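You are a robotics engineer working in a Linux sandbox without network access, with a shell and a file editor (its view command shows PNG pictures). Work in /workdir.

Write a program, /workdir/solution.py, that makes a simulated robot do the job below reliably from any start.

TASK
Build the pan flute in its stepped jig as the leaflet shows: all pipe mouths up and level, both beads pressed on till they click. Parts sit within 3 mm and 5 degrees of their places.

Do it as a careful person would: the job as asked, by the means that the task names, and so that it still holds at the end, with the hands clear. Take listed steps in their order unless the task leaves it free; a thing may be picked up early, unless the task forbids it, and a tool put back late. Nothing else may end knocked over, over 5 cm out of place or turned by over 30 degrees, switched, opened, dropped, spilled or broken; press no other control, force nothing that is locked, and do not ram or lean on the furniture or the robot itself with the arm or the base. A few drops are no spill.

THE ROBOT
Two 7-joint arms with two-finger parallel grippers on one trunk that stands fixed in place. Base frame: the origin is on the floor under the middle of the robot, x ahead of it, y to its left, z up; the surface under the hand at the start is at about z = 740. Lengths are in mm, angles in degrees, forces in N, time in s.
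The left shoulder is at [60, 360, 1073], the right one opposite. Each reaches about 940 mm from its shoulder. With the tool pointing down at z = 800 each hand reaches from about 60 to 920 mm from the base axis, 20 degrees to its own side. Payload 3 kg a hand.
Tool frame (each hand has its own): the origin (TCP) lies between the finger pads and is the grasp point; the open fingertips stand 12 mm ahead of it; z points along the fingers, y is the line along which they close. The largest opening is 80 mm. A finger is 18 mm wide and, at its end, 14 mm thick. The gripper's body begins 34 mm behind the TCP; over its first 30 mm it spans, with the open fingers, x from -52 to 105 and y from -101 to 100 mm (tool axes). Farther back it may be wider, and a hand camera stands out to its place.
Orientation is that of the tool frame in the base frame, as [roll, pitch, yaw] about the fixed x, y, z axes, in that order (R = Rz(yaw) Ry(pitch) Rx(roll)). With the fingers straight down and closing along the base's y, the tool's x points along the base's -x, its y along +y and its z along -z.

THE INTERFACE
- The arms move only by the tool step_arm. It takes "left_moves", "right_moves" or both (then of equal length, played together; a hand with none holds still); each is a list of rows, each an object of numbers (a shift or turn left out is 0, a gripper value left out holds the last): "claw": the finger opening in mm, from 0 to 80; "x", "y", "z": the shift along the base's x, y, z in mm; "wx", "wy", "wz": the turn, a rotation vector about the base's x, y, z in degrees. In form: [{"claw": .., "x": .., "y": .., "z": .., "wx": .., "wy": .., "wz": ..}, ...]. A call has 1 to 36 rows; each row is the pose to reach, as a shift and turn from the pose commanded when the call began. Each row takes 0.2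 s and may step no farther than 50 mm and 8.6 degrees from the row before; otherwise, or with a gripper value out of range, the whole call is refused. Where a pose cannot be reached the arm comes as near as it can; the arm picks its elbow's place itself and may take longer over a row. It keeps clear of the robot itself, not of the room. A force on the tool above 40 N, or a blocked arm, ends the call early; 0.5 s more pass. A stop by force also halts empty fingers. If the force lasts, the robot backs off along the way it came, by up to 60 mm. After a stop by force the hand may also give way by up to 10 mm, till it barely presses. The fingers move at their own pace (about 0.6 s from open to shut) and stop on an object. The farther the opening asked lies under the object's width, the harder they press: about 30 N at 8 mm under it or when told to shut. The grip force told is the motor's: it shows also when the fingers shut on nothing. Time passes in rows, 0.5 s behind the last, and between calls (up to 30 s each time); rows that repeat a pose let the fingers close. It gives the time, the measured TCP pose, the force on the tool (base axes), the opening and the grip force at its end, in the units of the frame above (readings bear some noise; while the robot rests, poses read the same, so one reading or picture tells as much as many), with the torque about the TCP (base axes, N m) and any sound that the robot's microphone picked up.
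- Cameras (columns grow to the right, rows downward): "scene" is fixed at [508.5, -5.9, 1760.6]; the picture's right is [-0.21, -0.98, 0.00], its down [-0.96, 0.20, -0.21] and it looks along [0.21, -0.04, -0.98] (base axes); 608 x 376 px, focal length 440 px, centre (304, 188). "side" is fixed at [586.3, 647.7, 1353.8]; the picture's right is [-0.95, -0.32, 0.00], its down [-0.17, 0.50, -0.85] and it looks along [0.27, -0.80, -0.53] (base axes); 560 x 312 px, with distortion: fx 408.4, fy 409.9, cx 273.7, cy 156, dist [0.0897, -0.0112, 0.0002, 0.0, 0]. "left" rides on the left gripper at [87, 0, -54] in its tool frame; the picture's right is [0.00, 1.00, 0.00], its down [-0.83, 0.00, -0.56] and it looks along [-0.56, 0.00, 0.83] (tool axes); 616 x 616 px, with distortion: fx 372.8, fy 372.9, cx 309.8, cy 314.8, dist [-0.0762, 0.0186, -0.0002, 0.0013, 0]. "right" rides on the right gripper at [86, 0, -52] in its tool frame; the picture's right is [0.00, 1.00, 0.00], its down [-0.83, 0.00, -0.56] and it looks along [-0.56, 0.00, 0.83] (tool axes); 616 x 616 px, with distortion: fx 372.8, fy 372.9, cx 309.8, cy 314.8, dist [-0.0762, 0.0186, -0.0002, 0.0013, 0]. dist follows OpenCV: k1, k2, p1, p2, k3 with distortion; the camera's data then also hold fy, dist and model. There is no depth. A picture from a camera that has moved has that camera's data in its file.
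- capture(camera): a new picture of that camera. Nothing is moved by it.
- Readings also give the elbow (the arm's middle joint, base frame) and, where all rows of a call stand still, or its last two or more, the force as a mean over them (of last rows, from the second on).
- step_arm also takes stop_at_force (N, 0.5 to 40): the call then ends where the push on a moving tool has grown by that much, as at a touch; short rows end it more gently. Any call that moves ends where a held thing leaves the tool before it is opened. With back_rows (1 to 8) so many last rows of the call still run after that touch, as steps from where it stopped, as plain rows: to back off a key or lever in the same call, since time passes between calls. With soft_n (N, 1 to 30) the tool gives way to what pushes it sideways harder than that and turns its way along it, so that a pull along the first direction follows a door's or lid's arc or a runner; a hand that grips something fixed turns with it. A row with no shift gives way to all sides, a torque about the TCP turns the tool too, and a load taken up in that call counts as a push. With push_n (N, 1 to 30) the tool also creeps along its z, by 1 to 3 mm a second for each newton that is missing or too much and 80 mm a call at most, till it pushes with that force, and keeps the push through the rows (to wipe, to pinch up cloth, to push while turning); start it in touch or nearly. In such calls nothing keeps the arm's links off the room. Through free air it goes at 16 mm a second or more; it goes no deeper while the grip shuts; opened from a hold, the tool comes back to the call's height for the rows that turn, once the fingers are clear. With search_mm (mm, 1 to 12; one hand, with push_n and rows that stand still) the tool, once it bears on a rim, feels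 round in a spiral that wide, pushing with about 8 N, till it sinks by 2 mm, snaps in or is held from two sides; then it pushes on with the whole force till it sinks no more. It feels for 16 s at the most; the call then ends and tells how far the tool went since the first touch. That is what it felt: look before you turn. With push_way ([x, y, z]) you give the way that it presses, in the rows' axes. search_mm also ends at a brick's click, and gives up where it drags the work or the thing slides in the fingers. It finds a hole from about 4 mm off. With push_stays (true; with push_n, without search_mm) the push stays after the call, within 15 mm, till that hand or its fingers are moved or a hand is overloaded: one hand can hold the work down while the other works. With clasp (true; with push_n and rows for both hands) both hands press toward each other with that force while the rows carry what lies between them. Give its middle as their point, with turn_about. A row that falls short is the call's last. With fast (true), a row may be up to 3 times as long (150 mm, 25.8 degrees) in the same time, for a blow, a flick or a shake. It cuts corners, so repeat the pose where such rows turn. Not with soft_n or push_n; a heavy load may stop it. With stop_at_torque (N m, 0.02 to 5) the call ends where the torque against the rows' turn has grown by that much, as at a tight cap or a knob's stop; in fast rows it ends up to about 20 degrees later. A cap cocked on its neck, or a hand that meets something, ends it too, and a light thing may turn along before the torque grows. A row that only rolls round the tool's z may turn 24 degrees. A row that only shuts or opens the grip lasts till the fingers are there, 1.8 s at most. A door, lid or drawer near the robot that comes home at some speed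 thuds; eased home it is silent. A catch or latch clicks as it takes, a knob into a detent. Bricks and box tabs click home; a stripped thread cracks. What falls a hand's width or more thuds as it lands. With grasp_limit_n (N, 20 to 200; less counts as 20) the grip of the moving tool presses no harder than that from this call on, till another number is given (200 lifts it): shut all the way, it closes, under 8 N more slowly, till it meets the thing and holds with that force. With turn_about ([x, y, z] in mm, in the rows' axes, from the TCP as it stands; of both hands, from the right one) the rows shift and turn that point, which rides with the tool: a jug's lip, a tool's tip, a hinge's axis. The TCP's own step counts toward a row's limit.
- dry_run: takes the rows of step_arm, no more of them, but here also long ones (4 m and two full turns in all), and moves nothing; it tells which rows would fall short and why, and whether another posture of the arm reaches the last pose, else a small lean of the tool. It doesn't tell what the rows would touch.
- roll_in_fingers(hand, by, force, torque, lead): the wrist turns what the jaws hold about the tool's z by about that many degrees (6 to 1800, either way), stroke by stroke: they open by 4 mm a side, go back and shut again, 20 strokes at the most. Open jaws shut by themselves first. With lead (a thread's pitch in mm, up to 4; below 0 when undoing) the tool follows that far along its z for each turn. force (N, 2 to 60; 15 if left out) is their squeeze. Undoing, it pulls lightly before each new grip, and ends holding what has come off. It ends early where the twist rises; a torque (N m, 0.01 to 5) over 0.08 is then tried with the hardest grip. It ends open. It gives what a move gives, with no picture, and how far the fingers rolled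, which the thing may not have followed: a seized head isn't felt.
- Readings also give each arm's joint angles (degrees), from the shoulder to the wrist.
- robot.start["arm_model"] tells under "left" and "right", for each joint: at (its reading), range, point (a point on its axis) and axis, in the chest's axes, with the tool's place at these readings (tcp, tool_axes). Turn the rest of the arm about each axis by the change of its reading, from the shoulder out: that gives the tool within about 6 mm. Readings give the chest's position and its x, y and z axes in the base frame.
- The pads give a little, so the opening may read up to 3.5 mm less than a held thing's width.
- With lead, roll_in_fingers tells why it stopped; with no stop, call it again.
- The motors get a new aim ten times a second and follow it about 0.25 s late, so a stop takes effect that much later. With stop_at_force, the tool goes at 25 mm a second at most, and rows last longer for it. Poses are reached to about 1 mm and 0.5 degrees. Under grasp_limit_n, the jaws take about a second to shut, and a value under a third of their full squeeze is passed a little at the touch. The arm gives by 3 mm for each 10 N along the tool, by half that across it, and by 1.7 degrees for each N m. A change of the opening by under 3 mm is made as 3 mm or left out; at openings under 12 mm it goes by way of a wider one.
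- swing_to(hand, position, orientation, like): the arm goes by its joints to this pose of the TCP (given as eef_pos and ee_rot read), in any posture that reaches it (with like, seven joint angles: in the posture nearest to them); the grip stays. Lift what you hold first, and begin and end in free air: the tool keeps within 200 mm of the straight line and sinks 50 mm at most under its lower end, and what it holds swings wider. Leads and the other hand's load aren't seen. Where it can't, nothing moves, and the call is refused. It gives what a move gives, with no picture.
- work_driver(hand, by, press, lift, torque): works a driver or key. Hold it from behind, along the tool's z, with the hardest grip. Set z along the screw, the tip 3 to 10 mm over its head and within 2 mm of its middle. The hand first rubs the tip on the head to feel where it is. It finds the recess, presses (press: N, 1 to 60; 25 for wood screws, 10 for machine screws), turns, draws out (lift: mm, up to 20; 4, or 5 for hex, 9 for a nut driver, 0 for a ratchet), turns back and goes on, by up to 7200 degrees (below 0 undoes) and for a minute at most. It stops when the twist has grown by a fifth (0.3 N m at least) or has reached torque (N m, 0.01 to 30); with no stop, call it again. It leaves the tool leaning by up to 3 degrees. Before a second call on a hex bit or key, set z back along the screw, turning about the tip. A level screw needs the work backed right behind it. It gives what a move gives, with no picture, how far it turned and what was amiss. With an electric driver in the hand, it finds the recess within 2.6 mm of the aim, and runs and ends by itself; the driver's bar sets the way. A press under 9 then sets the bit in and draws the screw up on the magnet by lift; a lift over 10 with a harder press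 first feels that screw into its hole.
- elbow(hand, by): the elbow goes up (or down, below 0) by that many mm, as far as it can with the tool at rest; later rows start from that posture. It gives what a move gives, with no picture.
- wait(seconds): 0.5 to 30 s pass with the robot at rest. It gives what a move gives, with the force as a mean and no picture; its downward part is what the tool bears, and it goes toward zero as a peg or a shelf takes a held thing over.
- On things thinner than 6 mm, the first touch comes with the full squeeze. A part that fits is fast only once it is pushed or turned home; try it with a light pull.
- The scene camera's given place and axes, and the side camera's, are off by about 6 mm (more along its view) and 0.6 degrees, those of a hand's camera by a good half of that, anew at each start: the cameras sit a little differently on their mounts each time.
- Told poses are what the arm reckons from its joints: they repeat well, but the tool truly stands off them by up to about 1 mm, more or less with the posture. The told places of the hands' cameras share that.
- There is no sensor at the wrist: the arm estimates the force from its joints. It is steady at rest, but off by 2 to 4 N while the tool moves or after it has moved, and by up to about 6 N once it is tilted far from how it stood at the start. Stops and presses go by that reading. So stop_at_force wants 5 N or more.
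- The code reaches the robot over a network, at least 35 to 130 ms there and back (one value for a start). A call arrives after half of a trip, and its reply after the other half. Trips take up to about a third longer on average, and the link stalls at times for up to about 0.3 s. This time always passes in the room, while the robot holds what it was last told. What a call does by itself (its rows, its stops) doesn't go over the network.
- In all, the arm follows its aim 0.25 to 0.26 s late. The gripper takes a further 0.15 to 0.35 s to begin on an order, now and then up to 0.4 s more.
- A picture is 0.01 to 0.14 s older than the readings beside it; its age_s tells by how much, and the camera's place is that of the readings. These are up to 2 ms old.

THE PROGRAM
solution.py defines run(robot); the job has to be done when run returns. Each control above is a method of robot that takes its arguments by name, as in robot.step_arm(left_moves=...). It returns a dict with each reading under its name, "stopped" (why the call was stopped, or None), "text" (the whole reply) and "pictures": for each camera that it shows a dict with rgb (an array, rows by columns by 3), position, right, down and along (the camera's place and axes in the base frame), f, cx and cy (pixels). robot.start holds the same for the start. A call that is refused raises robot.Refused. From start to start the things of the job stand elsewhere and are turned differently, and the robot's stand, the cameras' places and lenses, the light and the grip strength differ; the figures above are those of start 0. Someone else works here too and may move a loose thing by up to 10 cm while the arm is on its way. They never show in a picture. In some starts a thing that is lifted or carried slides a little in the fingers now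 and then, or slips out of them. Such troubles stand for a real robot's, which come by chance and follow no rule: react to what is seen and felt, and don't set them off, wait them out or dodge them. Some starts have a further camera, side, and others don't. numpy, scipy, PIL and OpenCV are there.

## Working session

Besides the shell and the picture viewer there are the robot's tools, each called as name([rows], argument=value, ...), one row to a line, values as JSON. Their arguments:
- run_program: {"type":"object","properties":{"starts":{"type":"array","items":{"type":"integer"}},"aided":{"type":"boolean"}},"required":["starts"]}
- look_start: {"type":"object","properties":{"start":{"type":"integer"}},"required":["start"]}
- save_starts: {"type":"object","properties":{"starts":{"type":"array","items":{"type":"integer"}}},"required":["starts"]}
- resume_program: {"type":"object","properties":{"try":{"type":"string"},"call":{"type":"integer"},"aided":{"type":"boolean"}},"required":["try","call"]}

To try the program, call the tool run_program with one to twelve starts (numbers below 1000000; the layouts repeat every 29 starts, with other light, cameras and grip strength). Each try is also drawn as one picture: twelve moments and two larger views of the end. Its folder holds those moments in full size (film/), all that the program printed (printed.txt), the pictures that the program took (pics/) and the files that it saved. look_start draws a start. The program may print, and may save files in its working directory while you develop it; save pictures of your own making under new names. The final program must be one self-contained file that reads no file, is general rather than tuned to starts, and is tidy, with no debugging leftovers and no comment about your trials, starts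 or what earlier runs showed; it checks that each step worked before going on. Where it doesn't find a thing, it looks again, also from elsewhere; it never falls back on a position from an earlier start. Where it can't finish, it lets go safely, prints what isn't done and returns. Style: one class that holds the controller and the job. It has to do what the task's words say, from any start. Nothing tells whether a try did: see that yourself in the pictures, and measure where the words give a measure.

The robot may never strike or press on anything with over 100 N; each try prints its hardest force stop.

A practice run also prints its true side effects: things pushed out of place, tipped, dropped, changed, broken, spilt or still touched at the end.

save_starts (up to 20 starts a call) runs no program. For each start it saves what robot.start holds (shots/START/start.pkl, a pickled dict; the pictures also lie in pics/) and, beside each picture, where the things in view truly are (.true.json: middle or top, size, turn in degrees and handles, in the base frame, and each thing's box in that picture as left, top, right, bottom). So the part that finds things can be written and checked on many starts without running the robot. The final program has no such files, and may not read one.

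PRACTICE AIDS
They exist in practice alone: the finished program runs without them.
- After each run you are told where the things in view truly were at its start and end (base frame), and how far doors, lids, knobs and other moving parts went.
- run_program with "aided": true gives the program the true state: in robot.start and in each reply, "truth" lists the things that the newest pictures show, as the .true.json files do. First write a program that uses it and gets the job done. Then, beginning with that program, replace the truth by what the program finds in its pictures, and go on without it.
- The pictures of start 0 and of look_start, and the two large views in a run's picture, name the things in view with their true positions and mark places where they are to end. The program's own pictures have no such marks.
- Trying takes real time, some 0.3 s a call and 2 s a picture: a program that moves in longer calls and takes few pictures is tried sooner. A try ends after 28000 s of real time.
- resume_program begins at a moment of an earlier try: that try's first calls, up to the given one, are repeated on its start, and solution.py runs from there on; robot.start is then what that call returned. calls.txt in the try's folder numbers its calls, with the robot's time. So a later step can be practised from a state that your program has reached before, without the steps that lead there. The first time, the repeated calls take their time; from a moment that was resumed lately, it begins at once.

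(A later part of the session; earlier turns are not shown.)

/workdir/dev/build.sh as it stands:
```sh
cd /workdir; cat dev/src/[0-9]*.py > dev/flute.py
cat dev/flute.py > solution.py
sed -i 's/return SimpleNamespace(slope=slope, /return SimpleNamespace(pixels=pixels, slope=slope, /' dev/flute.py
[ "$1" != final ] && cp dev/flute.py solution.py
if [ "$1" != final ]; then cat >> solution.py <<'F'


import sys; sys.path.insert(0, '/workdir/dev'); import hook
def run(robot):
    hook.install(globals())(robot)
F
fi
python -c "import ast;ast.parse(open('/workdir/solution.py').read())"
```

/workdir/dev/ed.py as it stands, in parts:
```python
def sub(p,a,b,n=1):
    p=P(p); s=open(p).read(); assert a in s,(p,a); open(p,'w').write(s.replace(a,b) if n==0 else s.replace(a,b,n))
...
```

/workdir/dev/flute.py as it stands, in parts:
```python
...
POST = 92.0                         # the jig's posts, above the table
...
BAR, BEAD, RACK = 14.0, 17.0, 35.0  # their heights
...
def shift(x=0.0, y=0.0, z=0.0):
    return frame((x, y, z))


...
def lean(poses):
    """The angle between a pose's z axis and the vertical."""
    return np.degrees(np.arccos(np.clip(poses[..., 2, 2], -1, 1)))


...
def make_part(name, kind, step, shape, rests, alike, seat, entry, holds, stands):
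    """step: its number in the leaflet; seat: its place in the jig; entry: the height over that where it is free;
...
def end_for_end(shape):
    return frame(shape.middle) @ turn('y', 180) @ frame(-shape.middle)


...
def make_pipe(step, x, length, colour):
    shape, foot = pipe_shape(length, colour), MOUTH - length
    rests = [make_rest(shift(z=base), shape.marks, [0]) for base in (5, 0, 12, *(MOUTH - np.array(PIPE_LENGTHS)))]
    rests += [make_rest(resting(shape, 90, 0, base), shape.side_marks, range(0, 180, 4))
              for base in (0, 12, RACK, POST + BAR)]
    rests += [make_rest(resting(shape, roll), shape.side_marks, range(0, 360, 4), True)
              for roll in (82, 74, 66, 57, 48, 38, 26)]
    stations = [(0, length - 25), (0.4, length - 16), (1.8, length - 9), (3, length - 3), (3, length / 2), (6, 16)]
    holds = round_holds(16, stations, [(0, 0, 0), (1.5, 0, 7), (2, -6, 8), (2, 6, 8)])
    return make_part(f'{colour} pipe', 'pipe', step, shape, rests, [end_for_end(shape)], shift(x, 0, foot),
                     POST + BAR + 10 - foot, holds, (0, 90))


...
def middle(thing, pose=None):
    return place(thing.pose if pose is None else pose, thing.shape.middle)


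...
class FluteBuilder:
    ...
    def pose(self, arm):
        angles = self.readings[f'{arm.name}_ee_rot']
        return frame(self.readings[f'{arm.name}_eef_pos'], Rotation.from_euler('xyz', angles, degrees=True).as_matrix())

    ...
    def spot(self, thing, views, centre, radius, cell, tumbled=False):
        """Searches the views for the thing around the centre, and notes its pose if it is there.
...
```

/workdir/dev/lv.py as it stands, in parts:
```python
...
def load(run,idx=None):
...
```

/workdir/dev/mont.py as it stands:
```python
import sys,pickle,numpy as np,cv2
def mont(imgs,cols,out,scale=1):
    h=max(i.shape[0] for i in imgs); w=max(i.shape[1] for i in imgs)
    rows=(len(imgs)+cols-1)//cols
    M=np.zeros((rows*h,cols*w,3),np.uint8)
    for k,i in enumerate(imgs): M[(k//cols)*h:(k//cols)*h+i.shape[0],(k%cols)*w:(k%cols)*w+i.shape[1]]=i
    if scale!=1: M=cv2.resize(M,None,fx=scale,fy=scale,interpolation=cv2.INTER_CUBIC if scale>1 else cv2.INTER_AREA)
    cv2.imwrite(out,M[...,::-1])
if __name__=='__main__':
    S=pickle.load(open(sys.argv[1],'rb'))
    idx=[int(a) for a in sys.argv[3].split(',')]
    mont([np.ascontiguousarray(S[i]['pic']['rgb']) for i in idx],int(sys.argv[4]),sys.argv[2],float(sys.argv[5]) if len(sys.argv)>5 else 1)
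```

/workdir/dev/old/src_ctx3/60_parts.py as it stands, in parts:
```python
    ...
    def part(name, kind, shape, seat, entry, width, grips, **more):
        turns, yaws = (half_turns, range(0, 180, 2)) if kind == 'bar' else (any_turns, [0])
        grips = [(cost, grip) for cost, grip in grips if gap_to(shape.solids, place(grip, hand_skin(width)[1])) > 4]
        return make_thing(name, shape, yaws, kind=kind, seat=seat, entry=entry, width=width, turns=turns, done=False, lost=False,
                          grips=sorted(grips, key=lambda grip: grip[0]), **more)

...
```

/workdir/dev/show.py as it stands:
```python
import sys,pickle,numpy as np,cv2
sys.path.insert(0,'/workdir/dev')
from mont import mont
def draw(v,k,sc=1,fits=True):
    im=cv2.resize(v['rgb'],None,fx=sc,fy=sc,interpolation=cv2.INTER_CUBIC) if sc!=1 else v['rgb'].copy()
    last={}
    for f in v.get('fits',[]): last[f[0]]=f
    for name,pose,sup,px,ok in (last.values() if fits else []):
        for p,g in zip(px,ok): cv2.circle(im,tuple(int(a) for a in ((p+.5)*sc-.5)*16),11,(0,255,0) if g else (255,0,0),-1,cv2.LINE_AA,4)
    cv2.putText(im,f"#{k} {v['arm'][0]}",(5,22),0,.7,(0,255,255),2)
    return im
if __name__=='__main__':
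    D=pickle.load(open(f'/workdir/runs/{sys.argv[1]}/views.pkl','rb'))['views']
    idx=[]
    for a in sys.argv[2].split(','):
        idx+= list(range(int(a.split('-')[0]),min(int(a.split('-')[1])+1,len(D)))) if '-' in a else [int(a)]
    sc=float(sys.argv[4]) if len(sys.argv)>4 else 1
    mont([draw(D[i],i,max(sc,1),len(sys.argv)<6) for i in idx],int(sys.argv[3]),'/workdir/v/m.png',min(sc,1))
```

View /workdir/v/m.png

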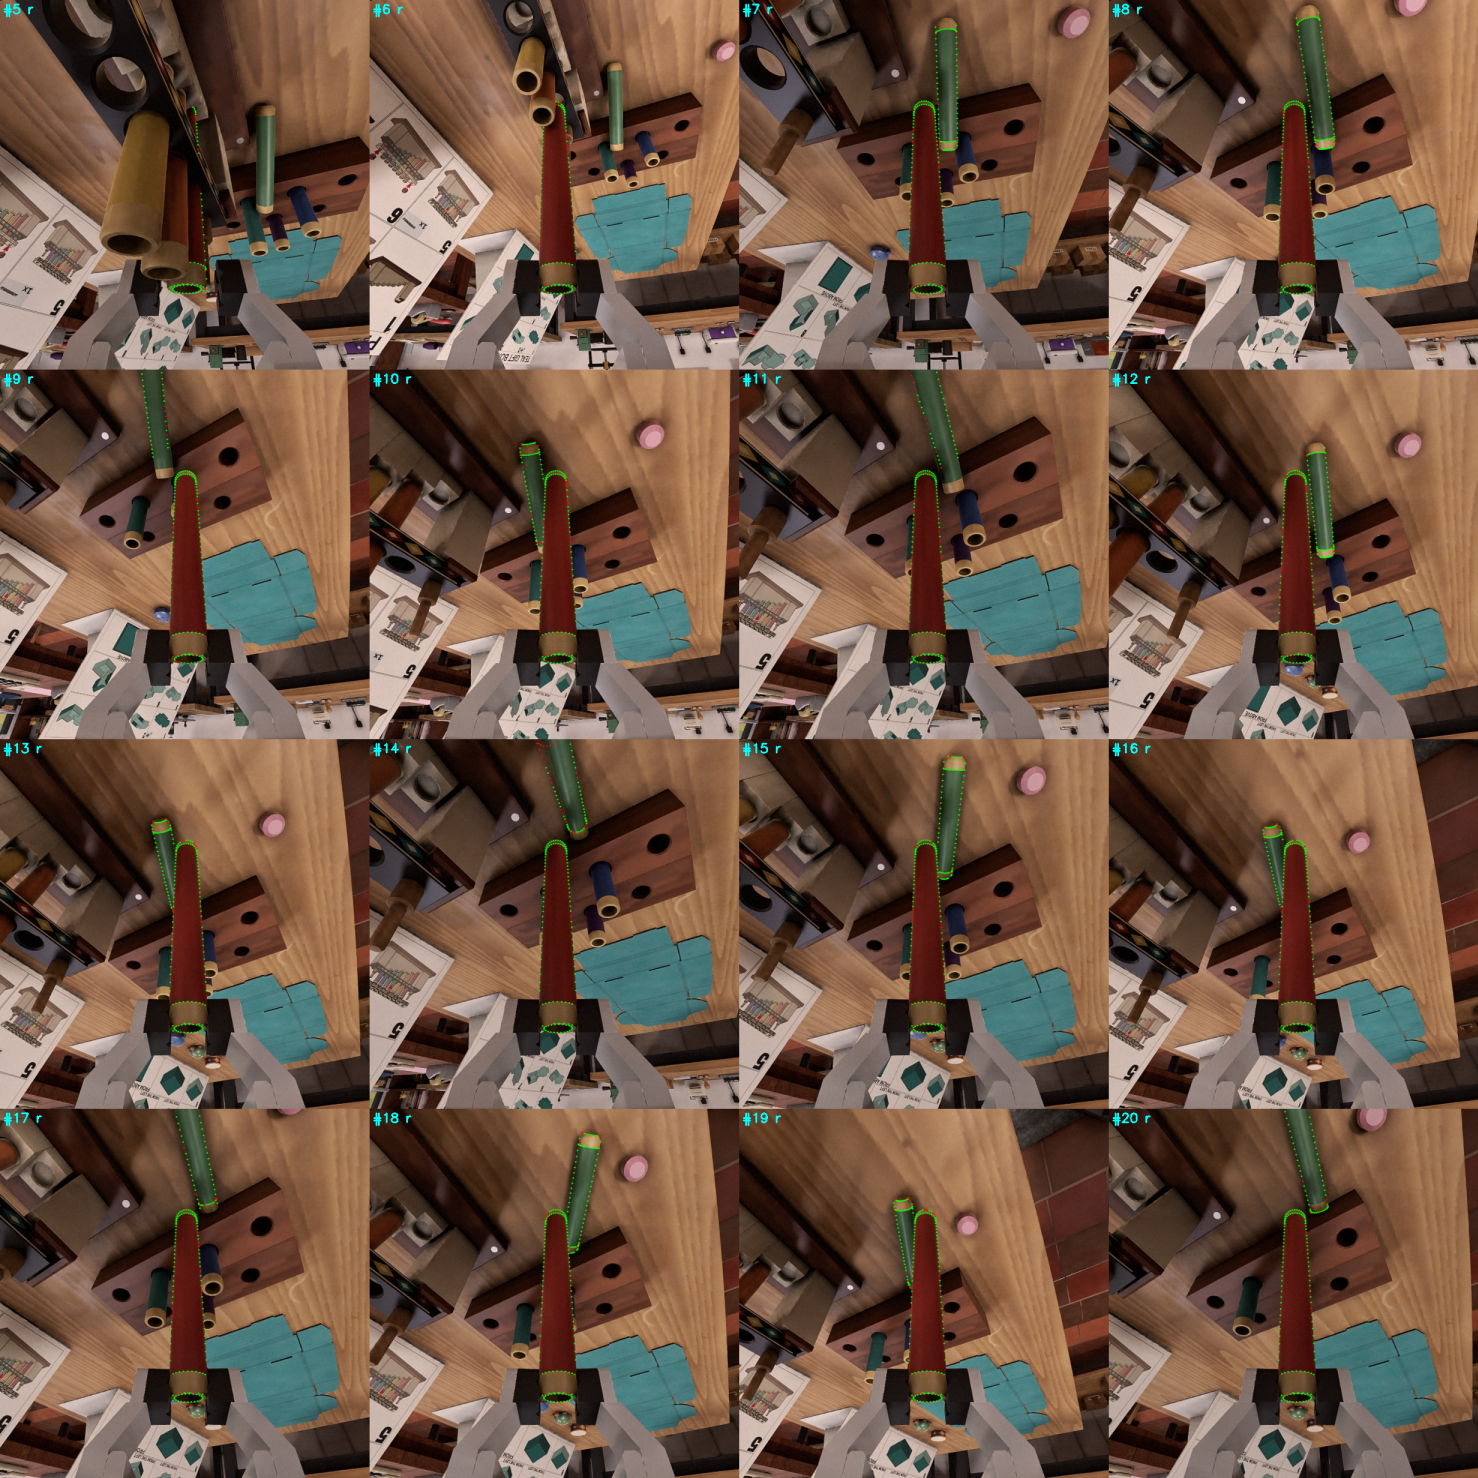

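```bash
cd /workdir; grep -v "^\[ *[0-9]*\]   play" runs/032_start506/log.txt | cut -c1-170 | awk '/rake_with_pipe ->/{p=1} p' | head -130
```

```text
[  281] rake_with_pipe -> True 254.0s
[  281] CHECKPOINT 218 advance red pipe
[  281] CHECKPOINT 218 advance green pipe
[  281] seek green pipe
[  281] view_of right [698.   32.7 770. ] 340 -50 -20 jig
[  281] travel right [ 634.8   49.6 1012.2] 80
[  284]   look #25
[  284] view_of -> [#25] 3.0s
[  284] view_of right [698.   32.7 770. ] 340 50 -20 jig
[  284] travel right [ 681.1  -30.5 1012.2] 80
[  287]   look #26
[  287] view_of -> [#26] 3.3s
[  287] spot green pipe [#25,#26] [698.   32.7 740. ] 240 3.0 True
[  292]     fit green pipe [25, 26] sup 0.72 n 198 at [696.4  25.7 748.5] -13.7 d [-0.  0. -0.  0.  0.  0.] 0.0s
[  292]     lean 90
[  292] spot -> True 4.5s
[  292] view_of right [684.5 -22.8 748.3] 220.0 -107.08188307186231 10 green pipe
[  292] travel right [641.8  20.  867.7] 80
[  298]   look #27
[  298] view_of -> [#27] 6.3s
[  298] view_of right [684.5 -22.8 748.3] 220.0 72.91811692813769 10 green pipe
[  298] travel right [684.4 -83.4 867.7] 80
[  302]   look #28
[  302] view_of -> [#28] 3.8s
[  302] spot green pipe [#27,#28,#26] [684.5 -22.8 748.3] 24 2.0 True
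[  304]     fit green pipe [27, 28, 26] sup 0.67 n 265 at [674.4 -64.2 749.5] 166.4 d [ 0.  0.  0.  0.  0. -0.] 0.0s
[  304]     lean 91
[  304] spot -> True 2.0s
[  304] CHECKPOINT 226 advance green pipe
[  304] fetch green pipe
[  304] plan green pipe 1080holds [ 814.4 -133.6  794.1] 61.0
[  306] topple green pipe
[  306] topple -> False 0.0s
[  306] move_aside green pipe
[  306] plan green pipe 1080holds [674.4 -64.2 750.4] 0
[  308] plan -> namespace(cost=np.float64(8.888955528355293), arm=namespace( 2.0s
[  308] free_places green pipe [0. 0. 0.]
[  314] free_places -> [..] 6.6s
[  314] plan green pipe 1080holds [..] 40
[  317] free_places green pipe [ 0. 50.  8.]
[  337] free_places -> [..] 20.6s
[  337] plan green pipe 1080holds [..] 40
[  340] plan -> namespace(cost=np.float64(8.578411007583549), arm=namespace( 2.2s
[  340] pick green pipe namespace(cost=np.float64(8.578411007583549), arm=namespace(
[  340] park left
[  340] travel right [686.8 -12.9 812.9] 25
[  357]   look #29
[  357] confirm green pipe #29
[  357]     fit green pipe [29] sup 0.73 n 91 at [674.  -63.8 749.9] 166.2 d [-0.24  0.36  0.15 -0.22  0.05 -0.2 ] 0.0s
[  357] confirm -> True 0.0s
[  359]   look #30
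[  359] confirm green pipe #30 [1,0.7,0.4]
[  359]     fit green pipe [30] sup 0.62 n 98 at [674.3 -63.4 748.5] 166.3 d [ 0.23  0.38 -0.48  0.96 -0.24  0.04] 0.0s
[  359] confirm -> True 0.0s
[  363] inspect right namespace(rgb=array([[[ 16.,   0.,   0.],
        [ 17.,   0
[  363]   look #31
[  363]     fit green pipe [31] sup 0.45 n 79 at [673.5 -63.1 803.4] 165.7 d [-0.16  0.53  0.13  0.16 -0.04  0.6 ] 0.0s
[  363]     fit green pipe [31] sup 0.48 n 78 at [674.2 -60.4 803.4] 165.7 d [-2.76  0.51  1.3   0.    0.19  0.58] 0.0s
[  363]     fit green pipe [31] sup 0.49 n 78 at [674.  -61.1 803.7] 165.8 d [-4.84  0.52 -5.99 -0.03  0.99  0.55] 0.0s
[  363]     fit green pipe [31] sup 0.26 n 78 at [676.1 -61.9 791.1] 166.2 d [-3.84 -1.16 -7.99  0.47 -5.83 -0.12] 0.0s
[  363]     fit green pipe [31] sup 0.17 n 88 at [676.7 -64.  786.3] 165.6 d [-2.72 -2.64 -8.17  1.26 -1.99  0.2 ] 0.0s
[  363]     fit green pipe [31] sup 0.11 n 102 at [674.7 -65.5 776.4] 167.1 d [ 1.7   0.06  1.52 -0.34  7.53 -0.77] 0.0s
[  363] inspect RAISED the green pipe is not in the fingers as it was
[  363] pick RAISED the green pipe is not in the fingers as it was
[  363] move_aside RAISED the green pipe is not in the fingers as it was
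[  363] fetch RAISED the green pipe is not in the fingers as it was
[  363] TROUBLE the green pipe is not in the fingers as it was
[  366] CHECKPOINT 235 advance green pipe
[  366] empty_hand right
[  366] free_places green pipe [0. 0. 0.]
[  372] free_places -> [..] 6.8s
[  372] set_down right [..]
[  372] set_down RAISED there is no place to set the green pipe down
[  372] TROUBLE there is no place to set the green pipe down
[  381] free_places green pipe [ 0. 50.  8.]
[  401] free_places -> [..] 20.0s
[  401] set_down right [..]
[  401] travel right [ 641.2 -171.8  797.9]
[  425] inspect right namespace(rgb=array([[[ 47.,  24.,   7.],
        [ 42.,  20
[  425]   look #32
[  425]     fit green pipe [32] sup 0.43 n 78 at [ 639.7 -224.4  788.2] 180.0 d [ 0.23  0.55  0.12  0.02 -0.15  0.26] 0.0s
[  425]     fit green pipe [32] sup 0.54 n 78 at [ 639.8 -221.4  788.6] 180.0 d [-2.48  0.49  1.81 -0.09  0.87  0.32] 0.0s
[  425]     fit green pipe [32] sup 0.69 n 76 at [ 639.6 -234.4  788.2] 179.9 d [  6.69   1.78 -11.03  -0.54  -0.47   0.63] 0.0s
[  425]     fit green pipe [32] sup 0.22 n 85 at [ 640.9 -222.5  768.6] -178.2 d [-1.14  0.34 -3.35 -0.67 -8.12 -1.36] 0.0s
[  425]     fit green pipe [32] sup 0.24 n 96 at [ 641.  -227.2  763. ] 179.8 d [ 3.14 -1.04 -0.18  0.56 -0.41  0.3 ] 0.0s
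[  425]     fit green pipe [32] sup 0.21 n 102 at [ 641.3 -225.5  757.4] 179.8 d [ 0.66 -0.89 -2.25  0.49 -0.85  0.28] 0.0s
[  430] release right
[  433]   look #33
[  433] release -> #33 2.9s
[  433] CHECKPOINT 244 advance green pipe
[  433] seek green pipe
[  433] view_of right [ 639.6 -224.   770. ] 340 -50 -20 jig
[  433] travel right [ 620.2 -212.8 1019.9] 80
[  436]   look #34
[  436] view_of -> [#34] 3.5s
[  436] view_of right [ 639.6 -224.   770. ] 340 50 -20 jig
[  437] travel right [ 628.5 -243.4 1019.9] 80
[  440]   look #35
[  440] view_of -> [#35] 3.3s
[  440] spot green pipe [#34,#35] [ 639.6 -224.   740. ] 240 3.0 True
[  444]     fit green pipe [34, 35] sup 0.70 n 244 at [ 635.3 -122.5  748.5] 0.5 d [0. 0. 0. 0. 0. 0.] 0.0s
[  444]     lean 90
[  444] spot -> True 4.7s
[  444] view_of right [ 635.8 -172.5  748.2] 220.0 -82.53066314582927 10 green pipe
[  445] travel right [ 593.1 -129.7  867.6] 80
[  450]   look #36
[  450] view_of -> [#36] 5.5s
[  450] view_of right [ 635.8 -172.5  748.2] 220.0 97.46933685417073 10 green pipe
[  450] travel right [ 665.9 -225.   867.6] 80
[  454]   look #37
[  454] view_of -> [#37] 4.3s
[  454] spot green pipe [#36,#37,#35] [ 635.8 -172.5  748.2] 24 2.0 True
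[  456]     fit green pipe [36, 37, 35] sup 0.74 n 346 at [ 635.9 -222.7  747.6] -179.7 d [ 0. -0.  0. -0.  0.  0.] 0.0s
[  456]     lean 90
[  456] spot -> True 1.8s
[  456] CHECKPOINT 252 advance green pipe
[  456] fetch green pipe
[  456] plan green pipe 1080holds [ 814.4 -133.6  794.1] 61.0
[  458] plan -> namespace(cost=np.float64(8.249720190326459), arm=namespace( 2.4s
[  458] pick green pipe namespace(cost=np.float64(8.249720190326459), arm=namespace(
[  458] park left
[  458] travel right [ 635.5 -137.8  812.8] 25
[  463]   look #38
[  463] confirm green pipe #38
[  463]     fit green pipe [38] sup 0.84 n 103 at [ 635.6 -222.6  747.3] -179.6 d [-0.37  0.04 -0.19  0.07  0.    0.02] 0.0s
[  463] confirm -> True 0.0s
[  466]   look #39
[  466] confirm green pipe #39 [1,0.7,0.4]
```

```bash
cd /workdir; python dev/show.py 032_start506 25-37 4 0.7
```

```text
(no output)
```

View /workdir/v/m.png

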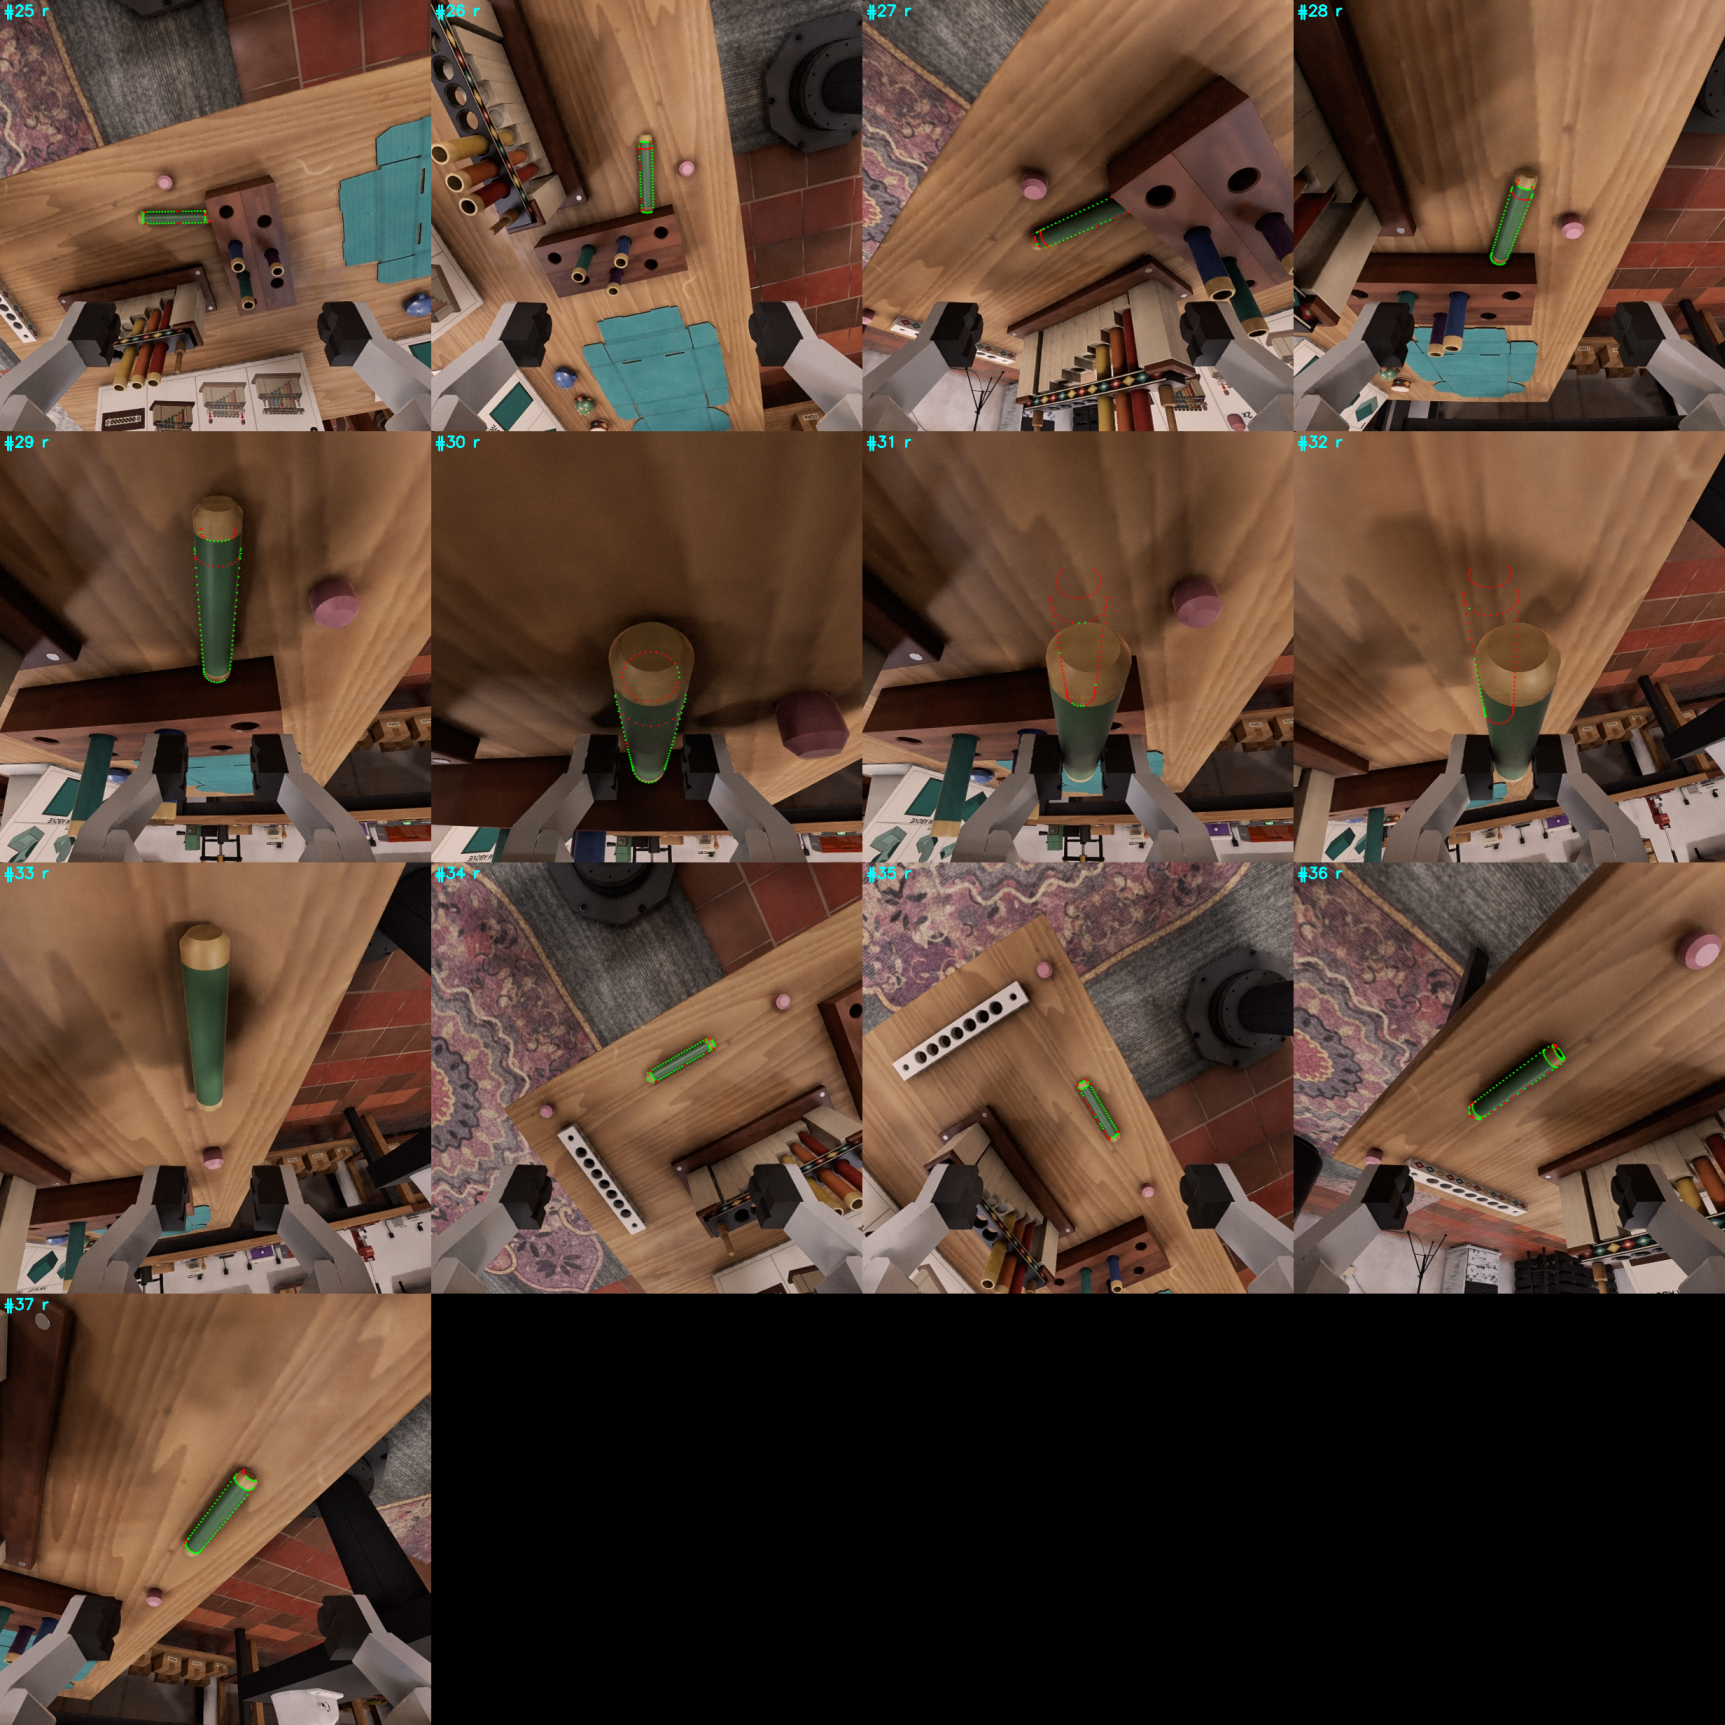

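```bash
cd /workdir; cat dev/t_spot.py; echo ------; cat dev/t_lie.py | head -40; echo -----; cat dev/t_drop.py | head -60; cat dev/ed.py; ls runs | cut -d_ -f1 | uniq -c | tr '\n' ' '
```

```text
from lv import *
import time
from show import draw; from mont import mont
ims=[]
for run in sorted(glob.glob('runs/008_*')):
    s=int(run.split('start')[1]); D,V=load(run[5:]); T,leaf=true(s); off=D['jig']@inverse(T['jig']); TH=things(); TH[0].pose=D['jig']; out=[]; t0=time.time()
    LF=leaflet_shape(); c=search(V,LF.marks,D['jig'][:3,3],750,range(0,360,4),8.0,moved(TH[0].shape.solids,D['jig']),count=4)
    for sc,g in c:
        r=fit(V,LF,g,(10,10,1,.5,.5,3),moved(TH[0].shape.solids,D['jig'])); print('   leaf',round(sc,2),g[:2,3].round(),heading(g).round(),r.pose[:2,3].round(),heading(r.pose).round(),round(r.support,2),r.count)
    out.append(f'leaf {time.time()-t0:.1f}s')
    for t in TH[1:]:
        t0=time.time(); oth=[x for u in TH if u is not t and u.pose is not None for x in moved(u.shape.solids,u.pose)]
        pipe='pipe' in t.name
        c=search(V,t.shape.marks,TH[1].pose[:3,3] if pipe else D['jig'][:3,3],100 if pipe else 420,t.yaws,2.0 if pipe else 4.0,oth,TABLE+t.base,3)
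        R=[(sc,fit(V,t.shape,g,(3,3,.3,.1,.1,2),oth)) for sc,g in c]
        t.pose=R[0][1].pose
        e=min(np.linalg.norm((off@T[n])[:2,3]-t.pose[:2,3]) for n in T if n.split()[-1]=='bead'==t.name.split()[-1] or n==t.name)
        out.append(f"{t.name[:3]} {e:.1f} "+'|'.join(f'{sc*100:.0f},{r.support*100:.0f}' for sc,r in R[:2])+f' {time.time()-t0:.1f}s')
    print(s,'; '.join(out),flush=True)
------
from lv import *
np.set_printoptions(suppress=True,precision=2,linewidth=200)
rows={c:[] for c in PIPE_COLOURS}; CASES=[]
for r in sorted(glob.glob('/workdir/runs/021_*')):
    run=r.split('/')[-1]; n=len(pickle.load(open(r+'/views.pkl','rb'))['views'])
    D,V=load(run,range(n-11,n))
    T={}
    for v in V:
        for t in v.d['truth'] or []:
            if 'pipe' in t['name']: T[t['size'][2]]=t
    jig=moved(jig_shape().solids,D['jig'])+moved(rack_shape().solids,V[0].d['things']['rack'])+moved(bar_shape(True).solids,D['jig']@shift(z=92))
    for L,t in T.items():
        col=PIPE_COLOURS[PIPE_LENGTHS.index(L)]; c=np.array(t['centre'])
        if c[2]<700: continue
        best=None
        for yaw in range(0,360,3) if t['tilt'] else [0]:
            ax=(turn('z',yaw)@turn('y',t['tilt']))[:3,2]; pts=c+np.linspace(-L/2+14,L/2-14,9)[:,None]*ax
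            S=[]
            for v in V:
                px=project(v,pts); ok=in_picture(v,px)&~hidden(jig+v.solids,pts,v.pose[:3,3])
                if ok.sum()>3: S.append(sample(tint(v),px[None])[0][ok])
            if not S: continue
            sc=np.mean(np.concatenate([np.hypot(*(s[:,1:]-np.array(COLOURS[col][1:3])).T) for s in S]))
            if best is None or sc<best[0]: best=(sc,yaw,S)
        if best:
            A=np.concatenate(best[2]); print(run[-3:],col,t['tilt'],best[1],'med',np.median(A,0),'p10',np.percentile(A,10,0),'p90',np.percentile(A,90,0),'model',np.array(COLOURS[col][:3]),'like %.2f'%likeness(A,col).mean())
            CASES.append((run,col,c,t['tilt'],best[1]))
            if t['tilt']: rows[col].append(A)
pickle.dump(CASES,open('/workdir/dev/cases.pkl','wb')); pickle.dump(rows,open('/workdir/dev/lie_cols.pkl','wb'))
-----
import sys,re,time; sys.path.insert(0,'/workdir/dev')
from lv import *; from ck import ck
import flute
def cases(run):
    """after each drop: the part, ids of its two views"""
    L=open(f'/workdir/runs/{run}/log.txt').read().split('\n'); out=[]; cur=None
    for l in L:
        m=re.search(r'\] pick (.*?) namespace',l)
        if m: cur=[m.group(1),[],False]; out.append(cur)
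        if cur and 'claw=40' in l: cur[2]=True
        m=re.search(r'look #(\d+)',l)
        if m and cur and cur[2] and len(cur[1])<2: cur[1].append(int(m.group(1)))
    return [(a,b) for a,b,c in out if c and len(b)==2]
def truth_of(part,V):
    for v in V[::-1]:
        for t in v.d['truth'] or []:
            if 'size' in t and (part.kind=='pipe' and 'pipe' in t['name'] and t['size'][2]==2*part.shape.middle[2] or part.kind=='bar' and part.name.split()[0] in t['name']): return [t]
        if part.kind=='bead':
            b=[t for t in v.d['truth'] or [] if 'bead' in t['name']]
            if len(b)==2: return b
    return []
if __name__=='__main__':
  for run in sys.argv[1:]:
    b=ck(sorted(glob.glob(f'/workdir/runs/{run}/ck_*'))[-1].split('runs/')[1]); P={p.name:p for p in b.parts}
    for name,ids in cases(run):
        D,V=load(run,ids); part=P[name]
        for p in b.parts:
            if not p.lost: p.pose=V[0].d['things'][p.name]
        part.pose=V[0].d['things'][name]; part.lost=True
        if 'pipe' in name or 'upper' in name or 'bead' in name:
            if b.parts[0].lost: b.parts[0].lost=False; b.parts[0].pose=V[0].d['things']['pegged bar']
            t0=time.time(); ok=b.spot(part,V,upright(part.pose)[:3,3],240,3.0,True)
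            T=truth_of(part,V)
            err=min([np.linalg.norm(middle(part)-t['centre']) for t in T],default=-1)
            print(run[-3:],name,ids,'found' if ok else 'NONE ',*((middle(part).round(),'lean',round(lean(part.pose)),'err %.1f'%err,'BAD' if err>5 else '') if ok else ()),'| true',[(t['centre'],t['tilt']) for t in T],'%.1fs'%(time.time()-t0),flush=True)
def sub(p,a,b,n=1):
    p=P(p); s=open(p).read(); assert a in s,(p,a); open(p,'w').write(s.replace(a,b) if n==0 else s.replace(a,b,n))
def between(p,a,b,new):
    p=P(p); s=open(p).read(); i=s.index(a); j=s.index(b,i) if b else len(s); open(p,'w').write(s[:i]+new+s[j:])
def P(p):
    import glob
    return glob.glob(f'/workdir/dev/src/{p}_*.py')[0] if p.isdigit() else p
      1 003       1 004       1 005       2 006       1 007      12 008       1 009       1 010       1 011       1 012       6 013       1 014       1 015       2 016       4 017       6 018       4 019       4 020       6 021       4 022       6 023      10 024       6 025      12 026      12 027       1 028      12 029      12 030       1 031       1 032 
```

```bash
cd /workdir; for n in 021 022 023 025; do echo $n $(grep -l "claw=40" runs/${n}_*/log.txt | wc -l) $(grep -c DROPPED runs/${n}_*/log.txt | tr '\n' ' '); done; sh dev/build.sh; time python dev/t_drop.py $(ls runs | grep -E "^02[23]_") 2>&1 | grep pipe | cut -c1-150 | tee /tmp/base.txt
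```

```text
021 6 runs/021_start201/log.txt:0 runs/021_start205/log.txt:0 runs/021_start209/log.txt:0 runs/021_start210/log.txt:0 runs/021_start216/log.txt:0 runs/021_start223/log.txt:0
022 0 runs/022_start233/log.txt:3 runs/022_start236/log.txt:3 runs/022_start240/log.txt:3 runs/022_start252/log.txt:1
023 0 runs/023_start261/log.txt:0 runs/023_start264/log.txt:0 runs/023_start273/log.txt:0 runs/023_start280/log.txt:0 runs/023_start283/log.txt:0 runs/023_start286/log.txt:0
025 0 runs/025_start321/log.txt:2 runs/025_start325/log.txt:3 runs/025_start326/log.txt:3 runs/025_start332/log.txt:3 runs/025_start334/log.txt:3 runs/025_start335/log.txt:3
real	0m6.570s
user	0m6.577s
sys	0m0.074s
```

```bash
cd /workdir; ls runs/021_start201 | head -30; time python dev/t_drop.py $(ls runs | grep -E "^021_") 2>&1 | cut -c1-150 | tee /tmp/base.txt; cat dev/t_drop1.py | head -40
```

```text
calls.txt
ck_013.pkl
ck_021.pkl
ck_048.pkl
ck_055.pkl
ck_070.pkl
ck_085.pkl
ck_100.pkl
ck_115.pkl
ck_130.pkl
ck_145.pkl
ck_160.pkl
ck_175.pkl
ck_190.pkl
ck_205.pkl
ck_220.pkl
ck_235.pkl
ck_250.pkl
ck_265.pkl
ck_273.pkl
ck_281.pkl
ck_296.pkl
film
film.png
log.txt
pics
printed.txt
solution.py
views.pkl
201 red pipe [110, 111] found [ 637. -187.  749.] lean 89 err 1.0  | true [([637.0, -187.0, 748.0], 90)] 4.5s
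201 orange pipe [115, 116] found [ 739. -138.  807.] lean 0 err 5.5 BAD | true [([738.0, -137.0, 812.0], 0)] 4.3s
201 yellow pipe [120, 121] found [ 669. -190.  748.] lean 90 err 0.5  | true [([669.0, -190.0, 748.0], 90)] 4.6s
201 green pipe [125, 126] NONE  | true [([691.0, -55.0, 790.0], 0)] 4.5s
201 teal pipe [130, 131] found [ 724. -203.  776.] lean 124 err 8.1 BAD | true [([725.0, -205.0, 768.0], 78)] 4.3s
201 blue pipe [135, 136] found [ 857. -115.  748.] lean 90 err 1.4  | true [([857.0, -114.0, 748.0], 90)] 4.4s
201 purple pipe [140, 141] found [759. -49. 776.] lean 1 err 0.8  | true [([759.0, -48.0, 776.0], 0)] 4.2s
201 first bead [145, 146] found [ 710. -101.  749.] lean 3 err 0.6  | true [([852.0, -161.0, 749.0], 0), ([710.0, -101.0, 749.0], 0)] 3.0s
201 upper bar [151, 152] found [ 688. -254.  754.] lean 3 err 0.8  | true [([688.0, -254.0, 753.0], 170)] 4.0s
205 yellow pipe [26, 27] found [601.  -2. 749.] lean 90 err 1.2  | true [([600.0, -3.0, 748.0], 90)] 5.1s
205 purple pipe [34, 35] found [733.  10. 748.] lean 90 err 1.9  | true [([732.0, 8.0, 748.0], 90)] 4.5s
205 first bead [39, 40] found [726. -27. 762.] lean 90 err 1.4  | true [([658.0, -77.0, 749.0], 0), ([726.0, -28.0, 761.0], 90)] 1.4s
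205 second bead [44, 45] found [726. -30. 761.] lean 94 err 1.7  | true [([168.0, -80.0, 55.0], 90), ([726.0, -28.0, 761.0], 90)] 2.2s
205 upper bar [49, 50] found [ 900. -206.  747.] lean 0 err 1.7  | true [([900.0, -204.0, 747.0], 0)] 4.1s
209 red pipe [20, 21] found [764. 108. 807.] lean 0 err 1.6  | true [([763.0, 107.0, 808.0], 0)] 4.5s
209 orange pipe [25, 26] found [660.  96. 800.] lean 0 err 0.7  | true [([661.0, 96.0, 800.0], 0)] 4.7s
209 yellow pipe [30, 31] found [740.  13. 805.] lean 0 err 1.3  | true [([740.0, 13.0, 806.0], 0)] 4.6s
209 blue pipe [38, 39] NONE  | true [([674.0, 78.0, 780.0], 0)] 4.6s
209 purple pipe [43, 44] found [885. 118. 748.] lean 90 err 0.5  | true [([885.0, 118.0, 748.0], 90)] 4.6s
209 second bead [49, 50] NONE  | true [([72.0, -82.0, 14.0], 90), ([652.0, 30.0, 749.0], 0)] 3.9s
209 upper bar [54, 55] found [ 702. -240.  748.] lean 0 err 0.7  | true [([702.0, -240.0, 747.0], 180)] 3.8s
210 red pipe [15, 16] found [630.  -2. 815.] lean 1 err 5.3 BAD | true [([630.0, -3.0, 820.0], 0)] 4.8s
210 orange pipe [20, 21] found [513. 177. 749.] lean 90 err 1.0  | true [([513.0, 178.0, 748.0], 90)] 4.9s
210 yellow pipe [25, 26] found [616. -83. 749.] lean 90 err 0.9  | true [([616.0, -83.0, 748.0], 90)] 4.8s
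210 green pipe [30, 31] found [721. 109. 827.] lean 0 err 0.9  | true [([720.0, 109.0, 826.0], 0)] 4.7s
210 second bead [38, 39] found [381. 192. 753.] lean 129 err 3.3  | true [([379.0, 193.0, 750.0], 129), ([657.0, -91.0, 749.0], 0)] 2.3s
210 upper bar [48, 49] found [475. -45. 746.] lean 0 err 1.1  | true [([476.0, -45.0, 747.0], 0)] 4.2s
216 red pipe [15, 16] found [850.  10. 806.] lean 0 err 1.7  | true [([850.0, 10.0, 808.0], 0)] 5.4s
216 orange pipe [20, 21] found [923.  25. 748.] lean 90 err 0.8  | true [([923.0, 26.0, 748.0], 90)] 5.3s
216 green pipe [26, 27] found [788.  15. 748.] lean 91 err 0.5  | true [([788.0, 15.0, 748.0], 90)] 5.0s
216 teal pipe [31, 32] found [687. -84. 749.] lean 90 err 0.7  | true [([687.0, -84.0, 748.0], 90)] 4.7s
216 blue pipe [36, 37] found [712. -85. 748.] lean 90 err 0.2  | true [([712.0, -85.0, 748.0], 90)] 5.2s
216 purple pipe [41, 42] found [771.  43. 784.] lean 90 err 0.7  | true [([770.0, 43.0, 784.0], 90)] 4.5s
216 first bead [46, 47] found [734. -30. 749.] lean 1 err 0.3  | true [([734.0, -30.0, 749.0], 0), ([604.0, -372.0, 749.0], 0)] 2.5s
216 second bead [51, 52] found [ 697. -306.  752.] lean 3 err 2.9  | true [([734.0, -30.0, 749.0], 0), ([696.0, -306.0, 749.0], 0)] 2.4s
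216 upper bar [56, 57] found [ 937. -213.  748.] lean 1 err 1.3  | true [([937.0, -212.0, 747.0], 0)] 4.4s
223 red pipe [20, 21] found [848.  36. 748.] lean 90 err 1.6  | true [([849.0, 37.0, 748.0], 90)] 5.1s
223 orange pipe [25, 26] found [684. 100. 800.] lean 1 err 1.3  | true [([685.0, 101.0, 800.0], 1)] 5.1s
223 yellow pipe [30, 31] found [662. -38. 747.] lean 89 err 2.2  | true [([664.0, -38.0, 748.0], 90)] 5.2s
223 green pipe [35, 36] found [666. 134. 749.] lean 90 err 5.1 BAD | true [([670.0, 137.0, 748.0], 90)] 4.9s
223 teal pipe [40, 41] found [ 651. -102.  748.] lean 90 err 1.0  | true [([652.0, -102.0, 748.0], 90)] 5.1s
223 blue pipe [45, 46] found [689.  94. 758.] lean 75 err 1.6  | true [([689.0, 95.0, 757.0], 75)] 4.7s
223 purple pipe [50, 51] found [646. 130. 750.] lean 86 err 7.8 BAD | true [([648.0, 130.0, 757.0], 105)] 4.4s
223 upper bar [57, 58] found [603. -89. 758.] lean 8 err 1.5  | true [([603.0, -90.0, 759.0], 172)] 4.3s
from t_drop import *
def one(run,name,ids,radius=240,cell=3.0,centre=None):
    b=ck(sorted(glob.glob(f'/workdir/runs/{run}/ck_*'))[-1].split('runs/')[1]); P={p.name:p for p in b.parts}
    D,V=load(run,ids); part=P[name]
    for p in b.parts:
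        if not p.lost: p.pose=V[0].d['things'][p.name]
    for n,_ in cases(run):
        P[n].lost=True
        if n==name: break
    part.pose=V[0].d['things'][name]; b.parts[0].lost=False; b.parts[0].pose=V[0].d['things']['pegged bar']
    T=truth_of(part,V); print(run,name,[(t['centre'],t['tilt']) for t in T]); others=b.solids(part)
    for score,rest,ground in search(V,part.rests,upright(part.pose)[:3,3] if centre is None else centre,radius,cell,others,8):
        for alike in [np.eye(4)]+part.alike[:1]:
            g=ground@rest.pose@alike; ok=b.possible(part,g,8+cell); s=''
            if ok:
                f=refit(V,part,g,(cell,2.5,3),others); col=resemblance(V,rest.marks,f.pose@inverse(rest.pose@alike),others)
                s=f'-> {middle(part,f.pose).round()} lean {lean(f.pose):.0f} n {f.count} sup {f.support:.2f} col {col:.2f} poss {b.possible(part,f.pose,4+cell/2)}'
            if ok or alike is part.alike[0]: print(f'  {score:.2f}',middle(part,g).round(),round(lean(g)),s)
if __name__=='__main__':
  for a in sys.argv[1:]:
    r,n,i=a.split(':'); one('021_start'+r,n+' pipe',[int(i),int(i)+1])
real	3m15.760s
user	3m47.229s
sys	0m1.061s
```

```bash
cd /workdir; cat > dev/e6.py <<'E'
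from ed import *
sub('60',"""    return make_part(f'{colour} pipe', 'pipe', step, shape, rests, [end_for_end(shape)], shift(x, 0, foot),
                     POST + BAR + 10 - foot, holds, (0, 90))""",
"""    alike = [end_for_end(shape)] + [shift(z=z) @ way for z in (-6, 6) for way in (np.eye(4), end_for_end(shape))]
    return make_part(f'{colour} pipe', 'pipe', step, shape, rests, alike, shift(x, 0, foot), POST + BAR + 10 - foot,
                     holds, (0, 90))""")
E
cd dev; python e6.py; cd ..; sh dev/build.sh; cat > dev/t_032.py <<'E'
from lv import *; from ck import ck
import time
b=ck('032_start506/ck_218.pkl'); part=b.parts[4]
for ids,c,r,cell in (([27,28,26],(684.5,-22.8,748),24,2.),([25,26],(698,32,740),240,3.),([36,37,35],(635.8,-172.5,748),24,2.),([2,3,1],(760.7,.4,770),24,2.)):
    D,V=load('032_start506',ids); t=time.time(); print(ids,b.spot(part,V,np.array(c),r,cell,True),part.pose[:3,3].round(1),middle(part).round(1),round(lean(part.pose)),'%.1fs'%(time.time()-t))
E
(python dev/t_032.py; python dev/t_drop.py 021_start201 021_start205 021_start209 2>&1 | grep pipe| cut -c1-150 ) > /tmp/a.txt &  python dev/t_drop.py 021_start210 021_start216 021_start223 2>&1 | grep pipe | cut -c1-150 > /tmp/b.txt; wait; cat /tmp/a.txt /tmp/b.txt
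```

```text
[27, 28, 26] True [672.5 -72.1 747.9] [684.3 -23.5 748.2] 90 3.4s
[25, 26] True [696.4  25.7 748.5] [684.5 -22.8 748.3] 90 7.8s
[36, 37, 35] True [ 635.9 -222.7  747.6] [ 635.7 -172.7  747.8] 90 2.9s
[2, 3, 1] True [751.2 -42.5 745.9] [760.8   0.2 770.2] 61 4.5s
201 red pipe [110, 111] found [ 637. -187.  749.] lean 89 err 1.0  | true [([637.0, -187.0, 748.0], 90)] 8.7s
201 orange pipe [115, 116] found [ 739. -138.  807.] lean 0 err 5.5 BAD | true [([738.0, -137.0, 812.0], 0)] 7.5s
201 yellow pipe [120, 121] found [ 669. -190.  748.] lean 90 err 0.4  | true [([669.0, -190.0, 748.0], 90)] 7.9s
201 green pipe [125, 126] NONE  | true [([691.0, -55.0, 790.0], 0)] 7.5s
201 teal pipe [130, 131] found [ 728. -212.  766.] lean 106 err 8.2 BAD | true [([725.0, -205.0, 768.0], 78)] 8.5s
201 blue pipe [135, 136] found [ 857. -115.  748.] lean 90 err 1.5  | true [([857.0, -114.0, 748.0], 90)] 7.9s
201 purple pipe [140, 141] found [759. -49. 776.] lean 1 err 0.8  | true [([759.0, -48.0, 776.0], 0)] 5.6s
205 yellow pipe [26, 27] found [601.  -2. 749.] lean 90 err 1.2  | true [([600.0, -3.0, 748.0], 90)] 9.3s
205 purple pipe [34, 35] found [733.  10. 748.] lean 90 err 1.9  | true [([732.0, 8.0, 748.0], 90)] 7.0s
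209 red pipe [20, 21] found [764. 108. 807.] lean 0 err 1.6  | true [([763.0, 107.0, 808.0], 0)] 6.4s
209 orange pipe [25, 26] found [660.  96. 804.] lean 0 err 3.9  | true [([661.0, 96.0, 800.0], 0)] 7.4s
209 yellow pipe [30, 31] found [740.  13. 805.] lean 0 err 1.4  | true [([740.0, 13.0, 806.0], 0)] 6.8s
209 blue pipe [38, 39] NONE  | true [([674.0, 78.0, 780.0], 0)] 7.6s
209 purple pipe [43, 44] found [885. 118. 748.] lean 90 err 0.5  | true [([885.0, 118.0, 748.0], 90)] 7.8s
210 red pipe [15, 16] found [630.  -2. 820.] lean 0 err 0.7  | true [([630.0, -3.0, 820.0], 0)] 7.8s
210 orange pipe [20, 21] found [513. 177. 749.] lean 90 err 1.0  | true [([513.0, 178.0, 748.0], 90)] 8.4s
210 yellow pipe [25, 26] found [616. -83. 749.] lean 90 err 0.9  | true [([616.0, -83.0, 748.0], 90)] 8.3s
210 green pipe [30, 31] found [720. 109. 830.] lean 0 err 3.6  | true [([720.0, 109.0, 826.0], 0)] 7.6s
216 red pipe [15, 16] found [850.  10. 806.] lean 0 err 1.7  | true [([850.0, 10.0, 808.0], 0)] 7.7s
216 orange pipe [20, 21] found [923.  25. 748.] lean 90 err 0.8  | true [([923.0, 26.0, 748.0], 90)] 9.0s
216 green pipe [26, 27] found [788.  15. 748.] lean 91 err 0.5  | true [([788.0, 15.0, 748.0], 90)] 8.6s
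216 teal pipe [31, 32] found [687. -84. 749.] lean 90 err 0.7  | true [([687.0, -84.0, 748.0], 90)] 7.0s
216 blue pipe [36, 37] found [712. -85. 748.] lean 90 err 0.2  | true [([712.0, -85.0, 748.0], 90)] 8.9s
216 purple pipe [41, 42] found [771.  43. 784.] lean 90 err 0.7  | true [([770.0, 43.0, 784.0], 90)] 5.0s
223 red pipe [20, 21] found [848.  36. 748.] lean 90 err 1.6  | true [([849.0, 37.0, 748.0], 90)] 7.9s
223 orange pipe [25, 26] found [684. 100. 805.] lean 1 err 5.4 BAD | true [([685.0, 101.0, 800.0], 1)] 7.3s
223 yellow pipe [30, 31] found [662. -38. 747.] lean 89 err 2.2  | true [([664.0, -38.0, 748.0], 90)] 8.1s
223 green pipe [35, 36] found [666. 134. 749.] lean 90 err 5.1 BAD | true [([670.0, 137.0, 748.0], 90)] 8.5s
223 teal pipe [40, 41] found [ 651. -102.  748.] lean 90 err 1.0  | true [([652.0, -102.0, 748.0], 90)] 7.7s
223 blue pipe [45, 46] found [689.  95. 760.] lean 107 err 3.3  | true [([689.0, 95.0, 757.0], 75)] 8.0s
223 purple pipe [50, 51] found [645. 130. 748.] lean 90 err 9.4 BAD | true [([648.0, 130.0, 757.0], 105)] 8.8s
```

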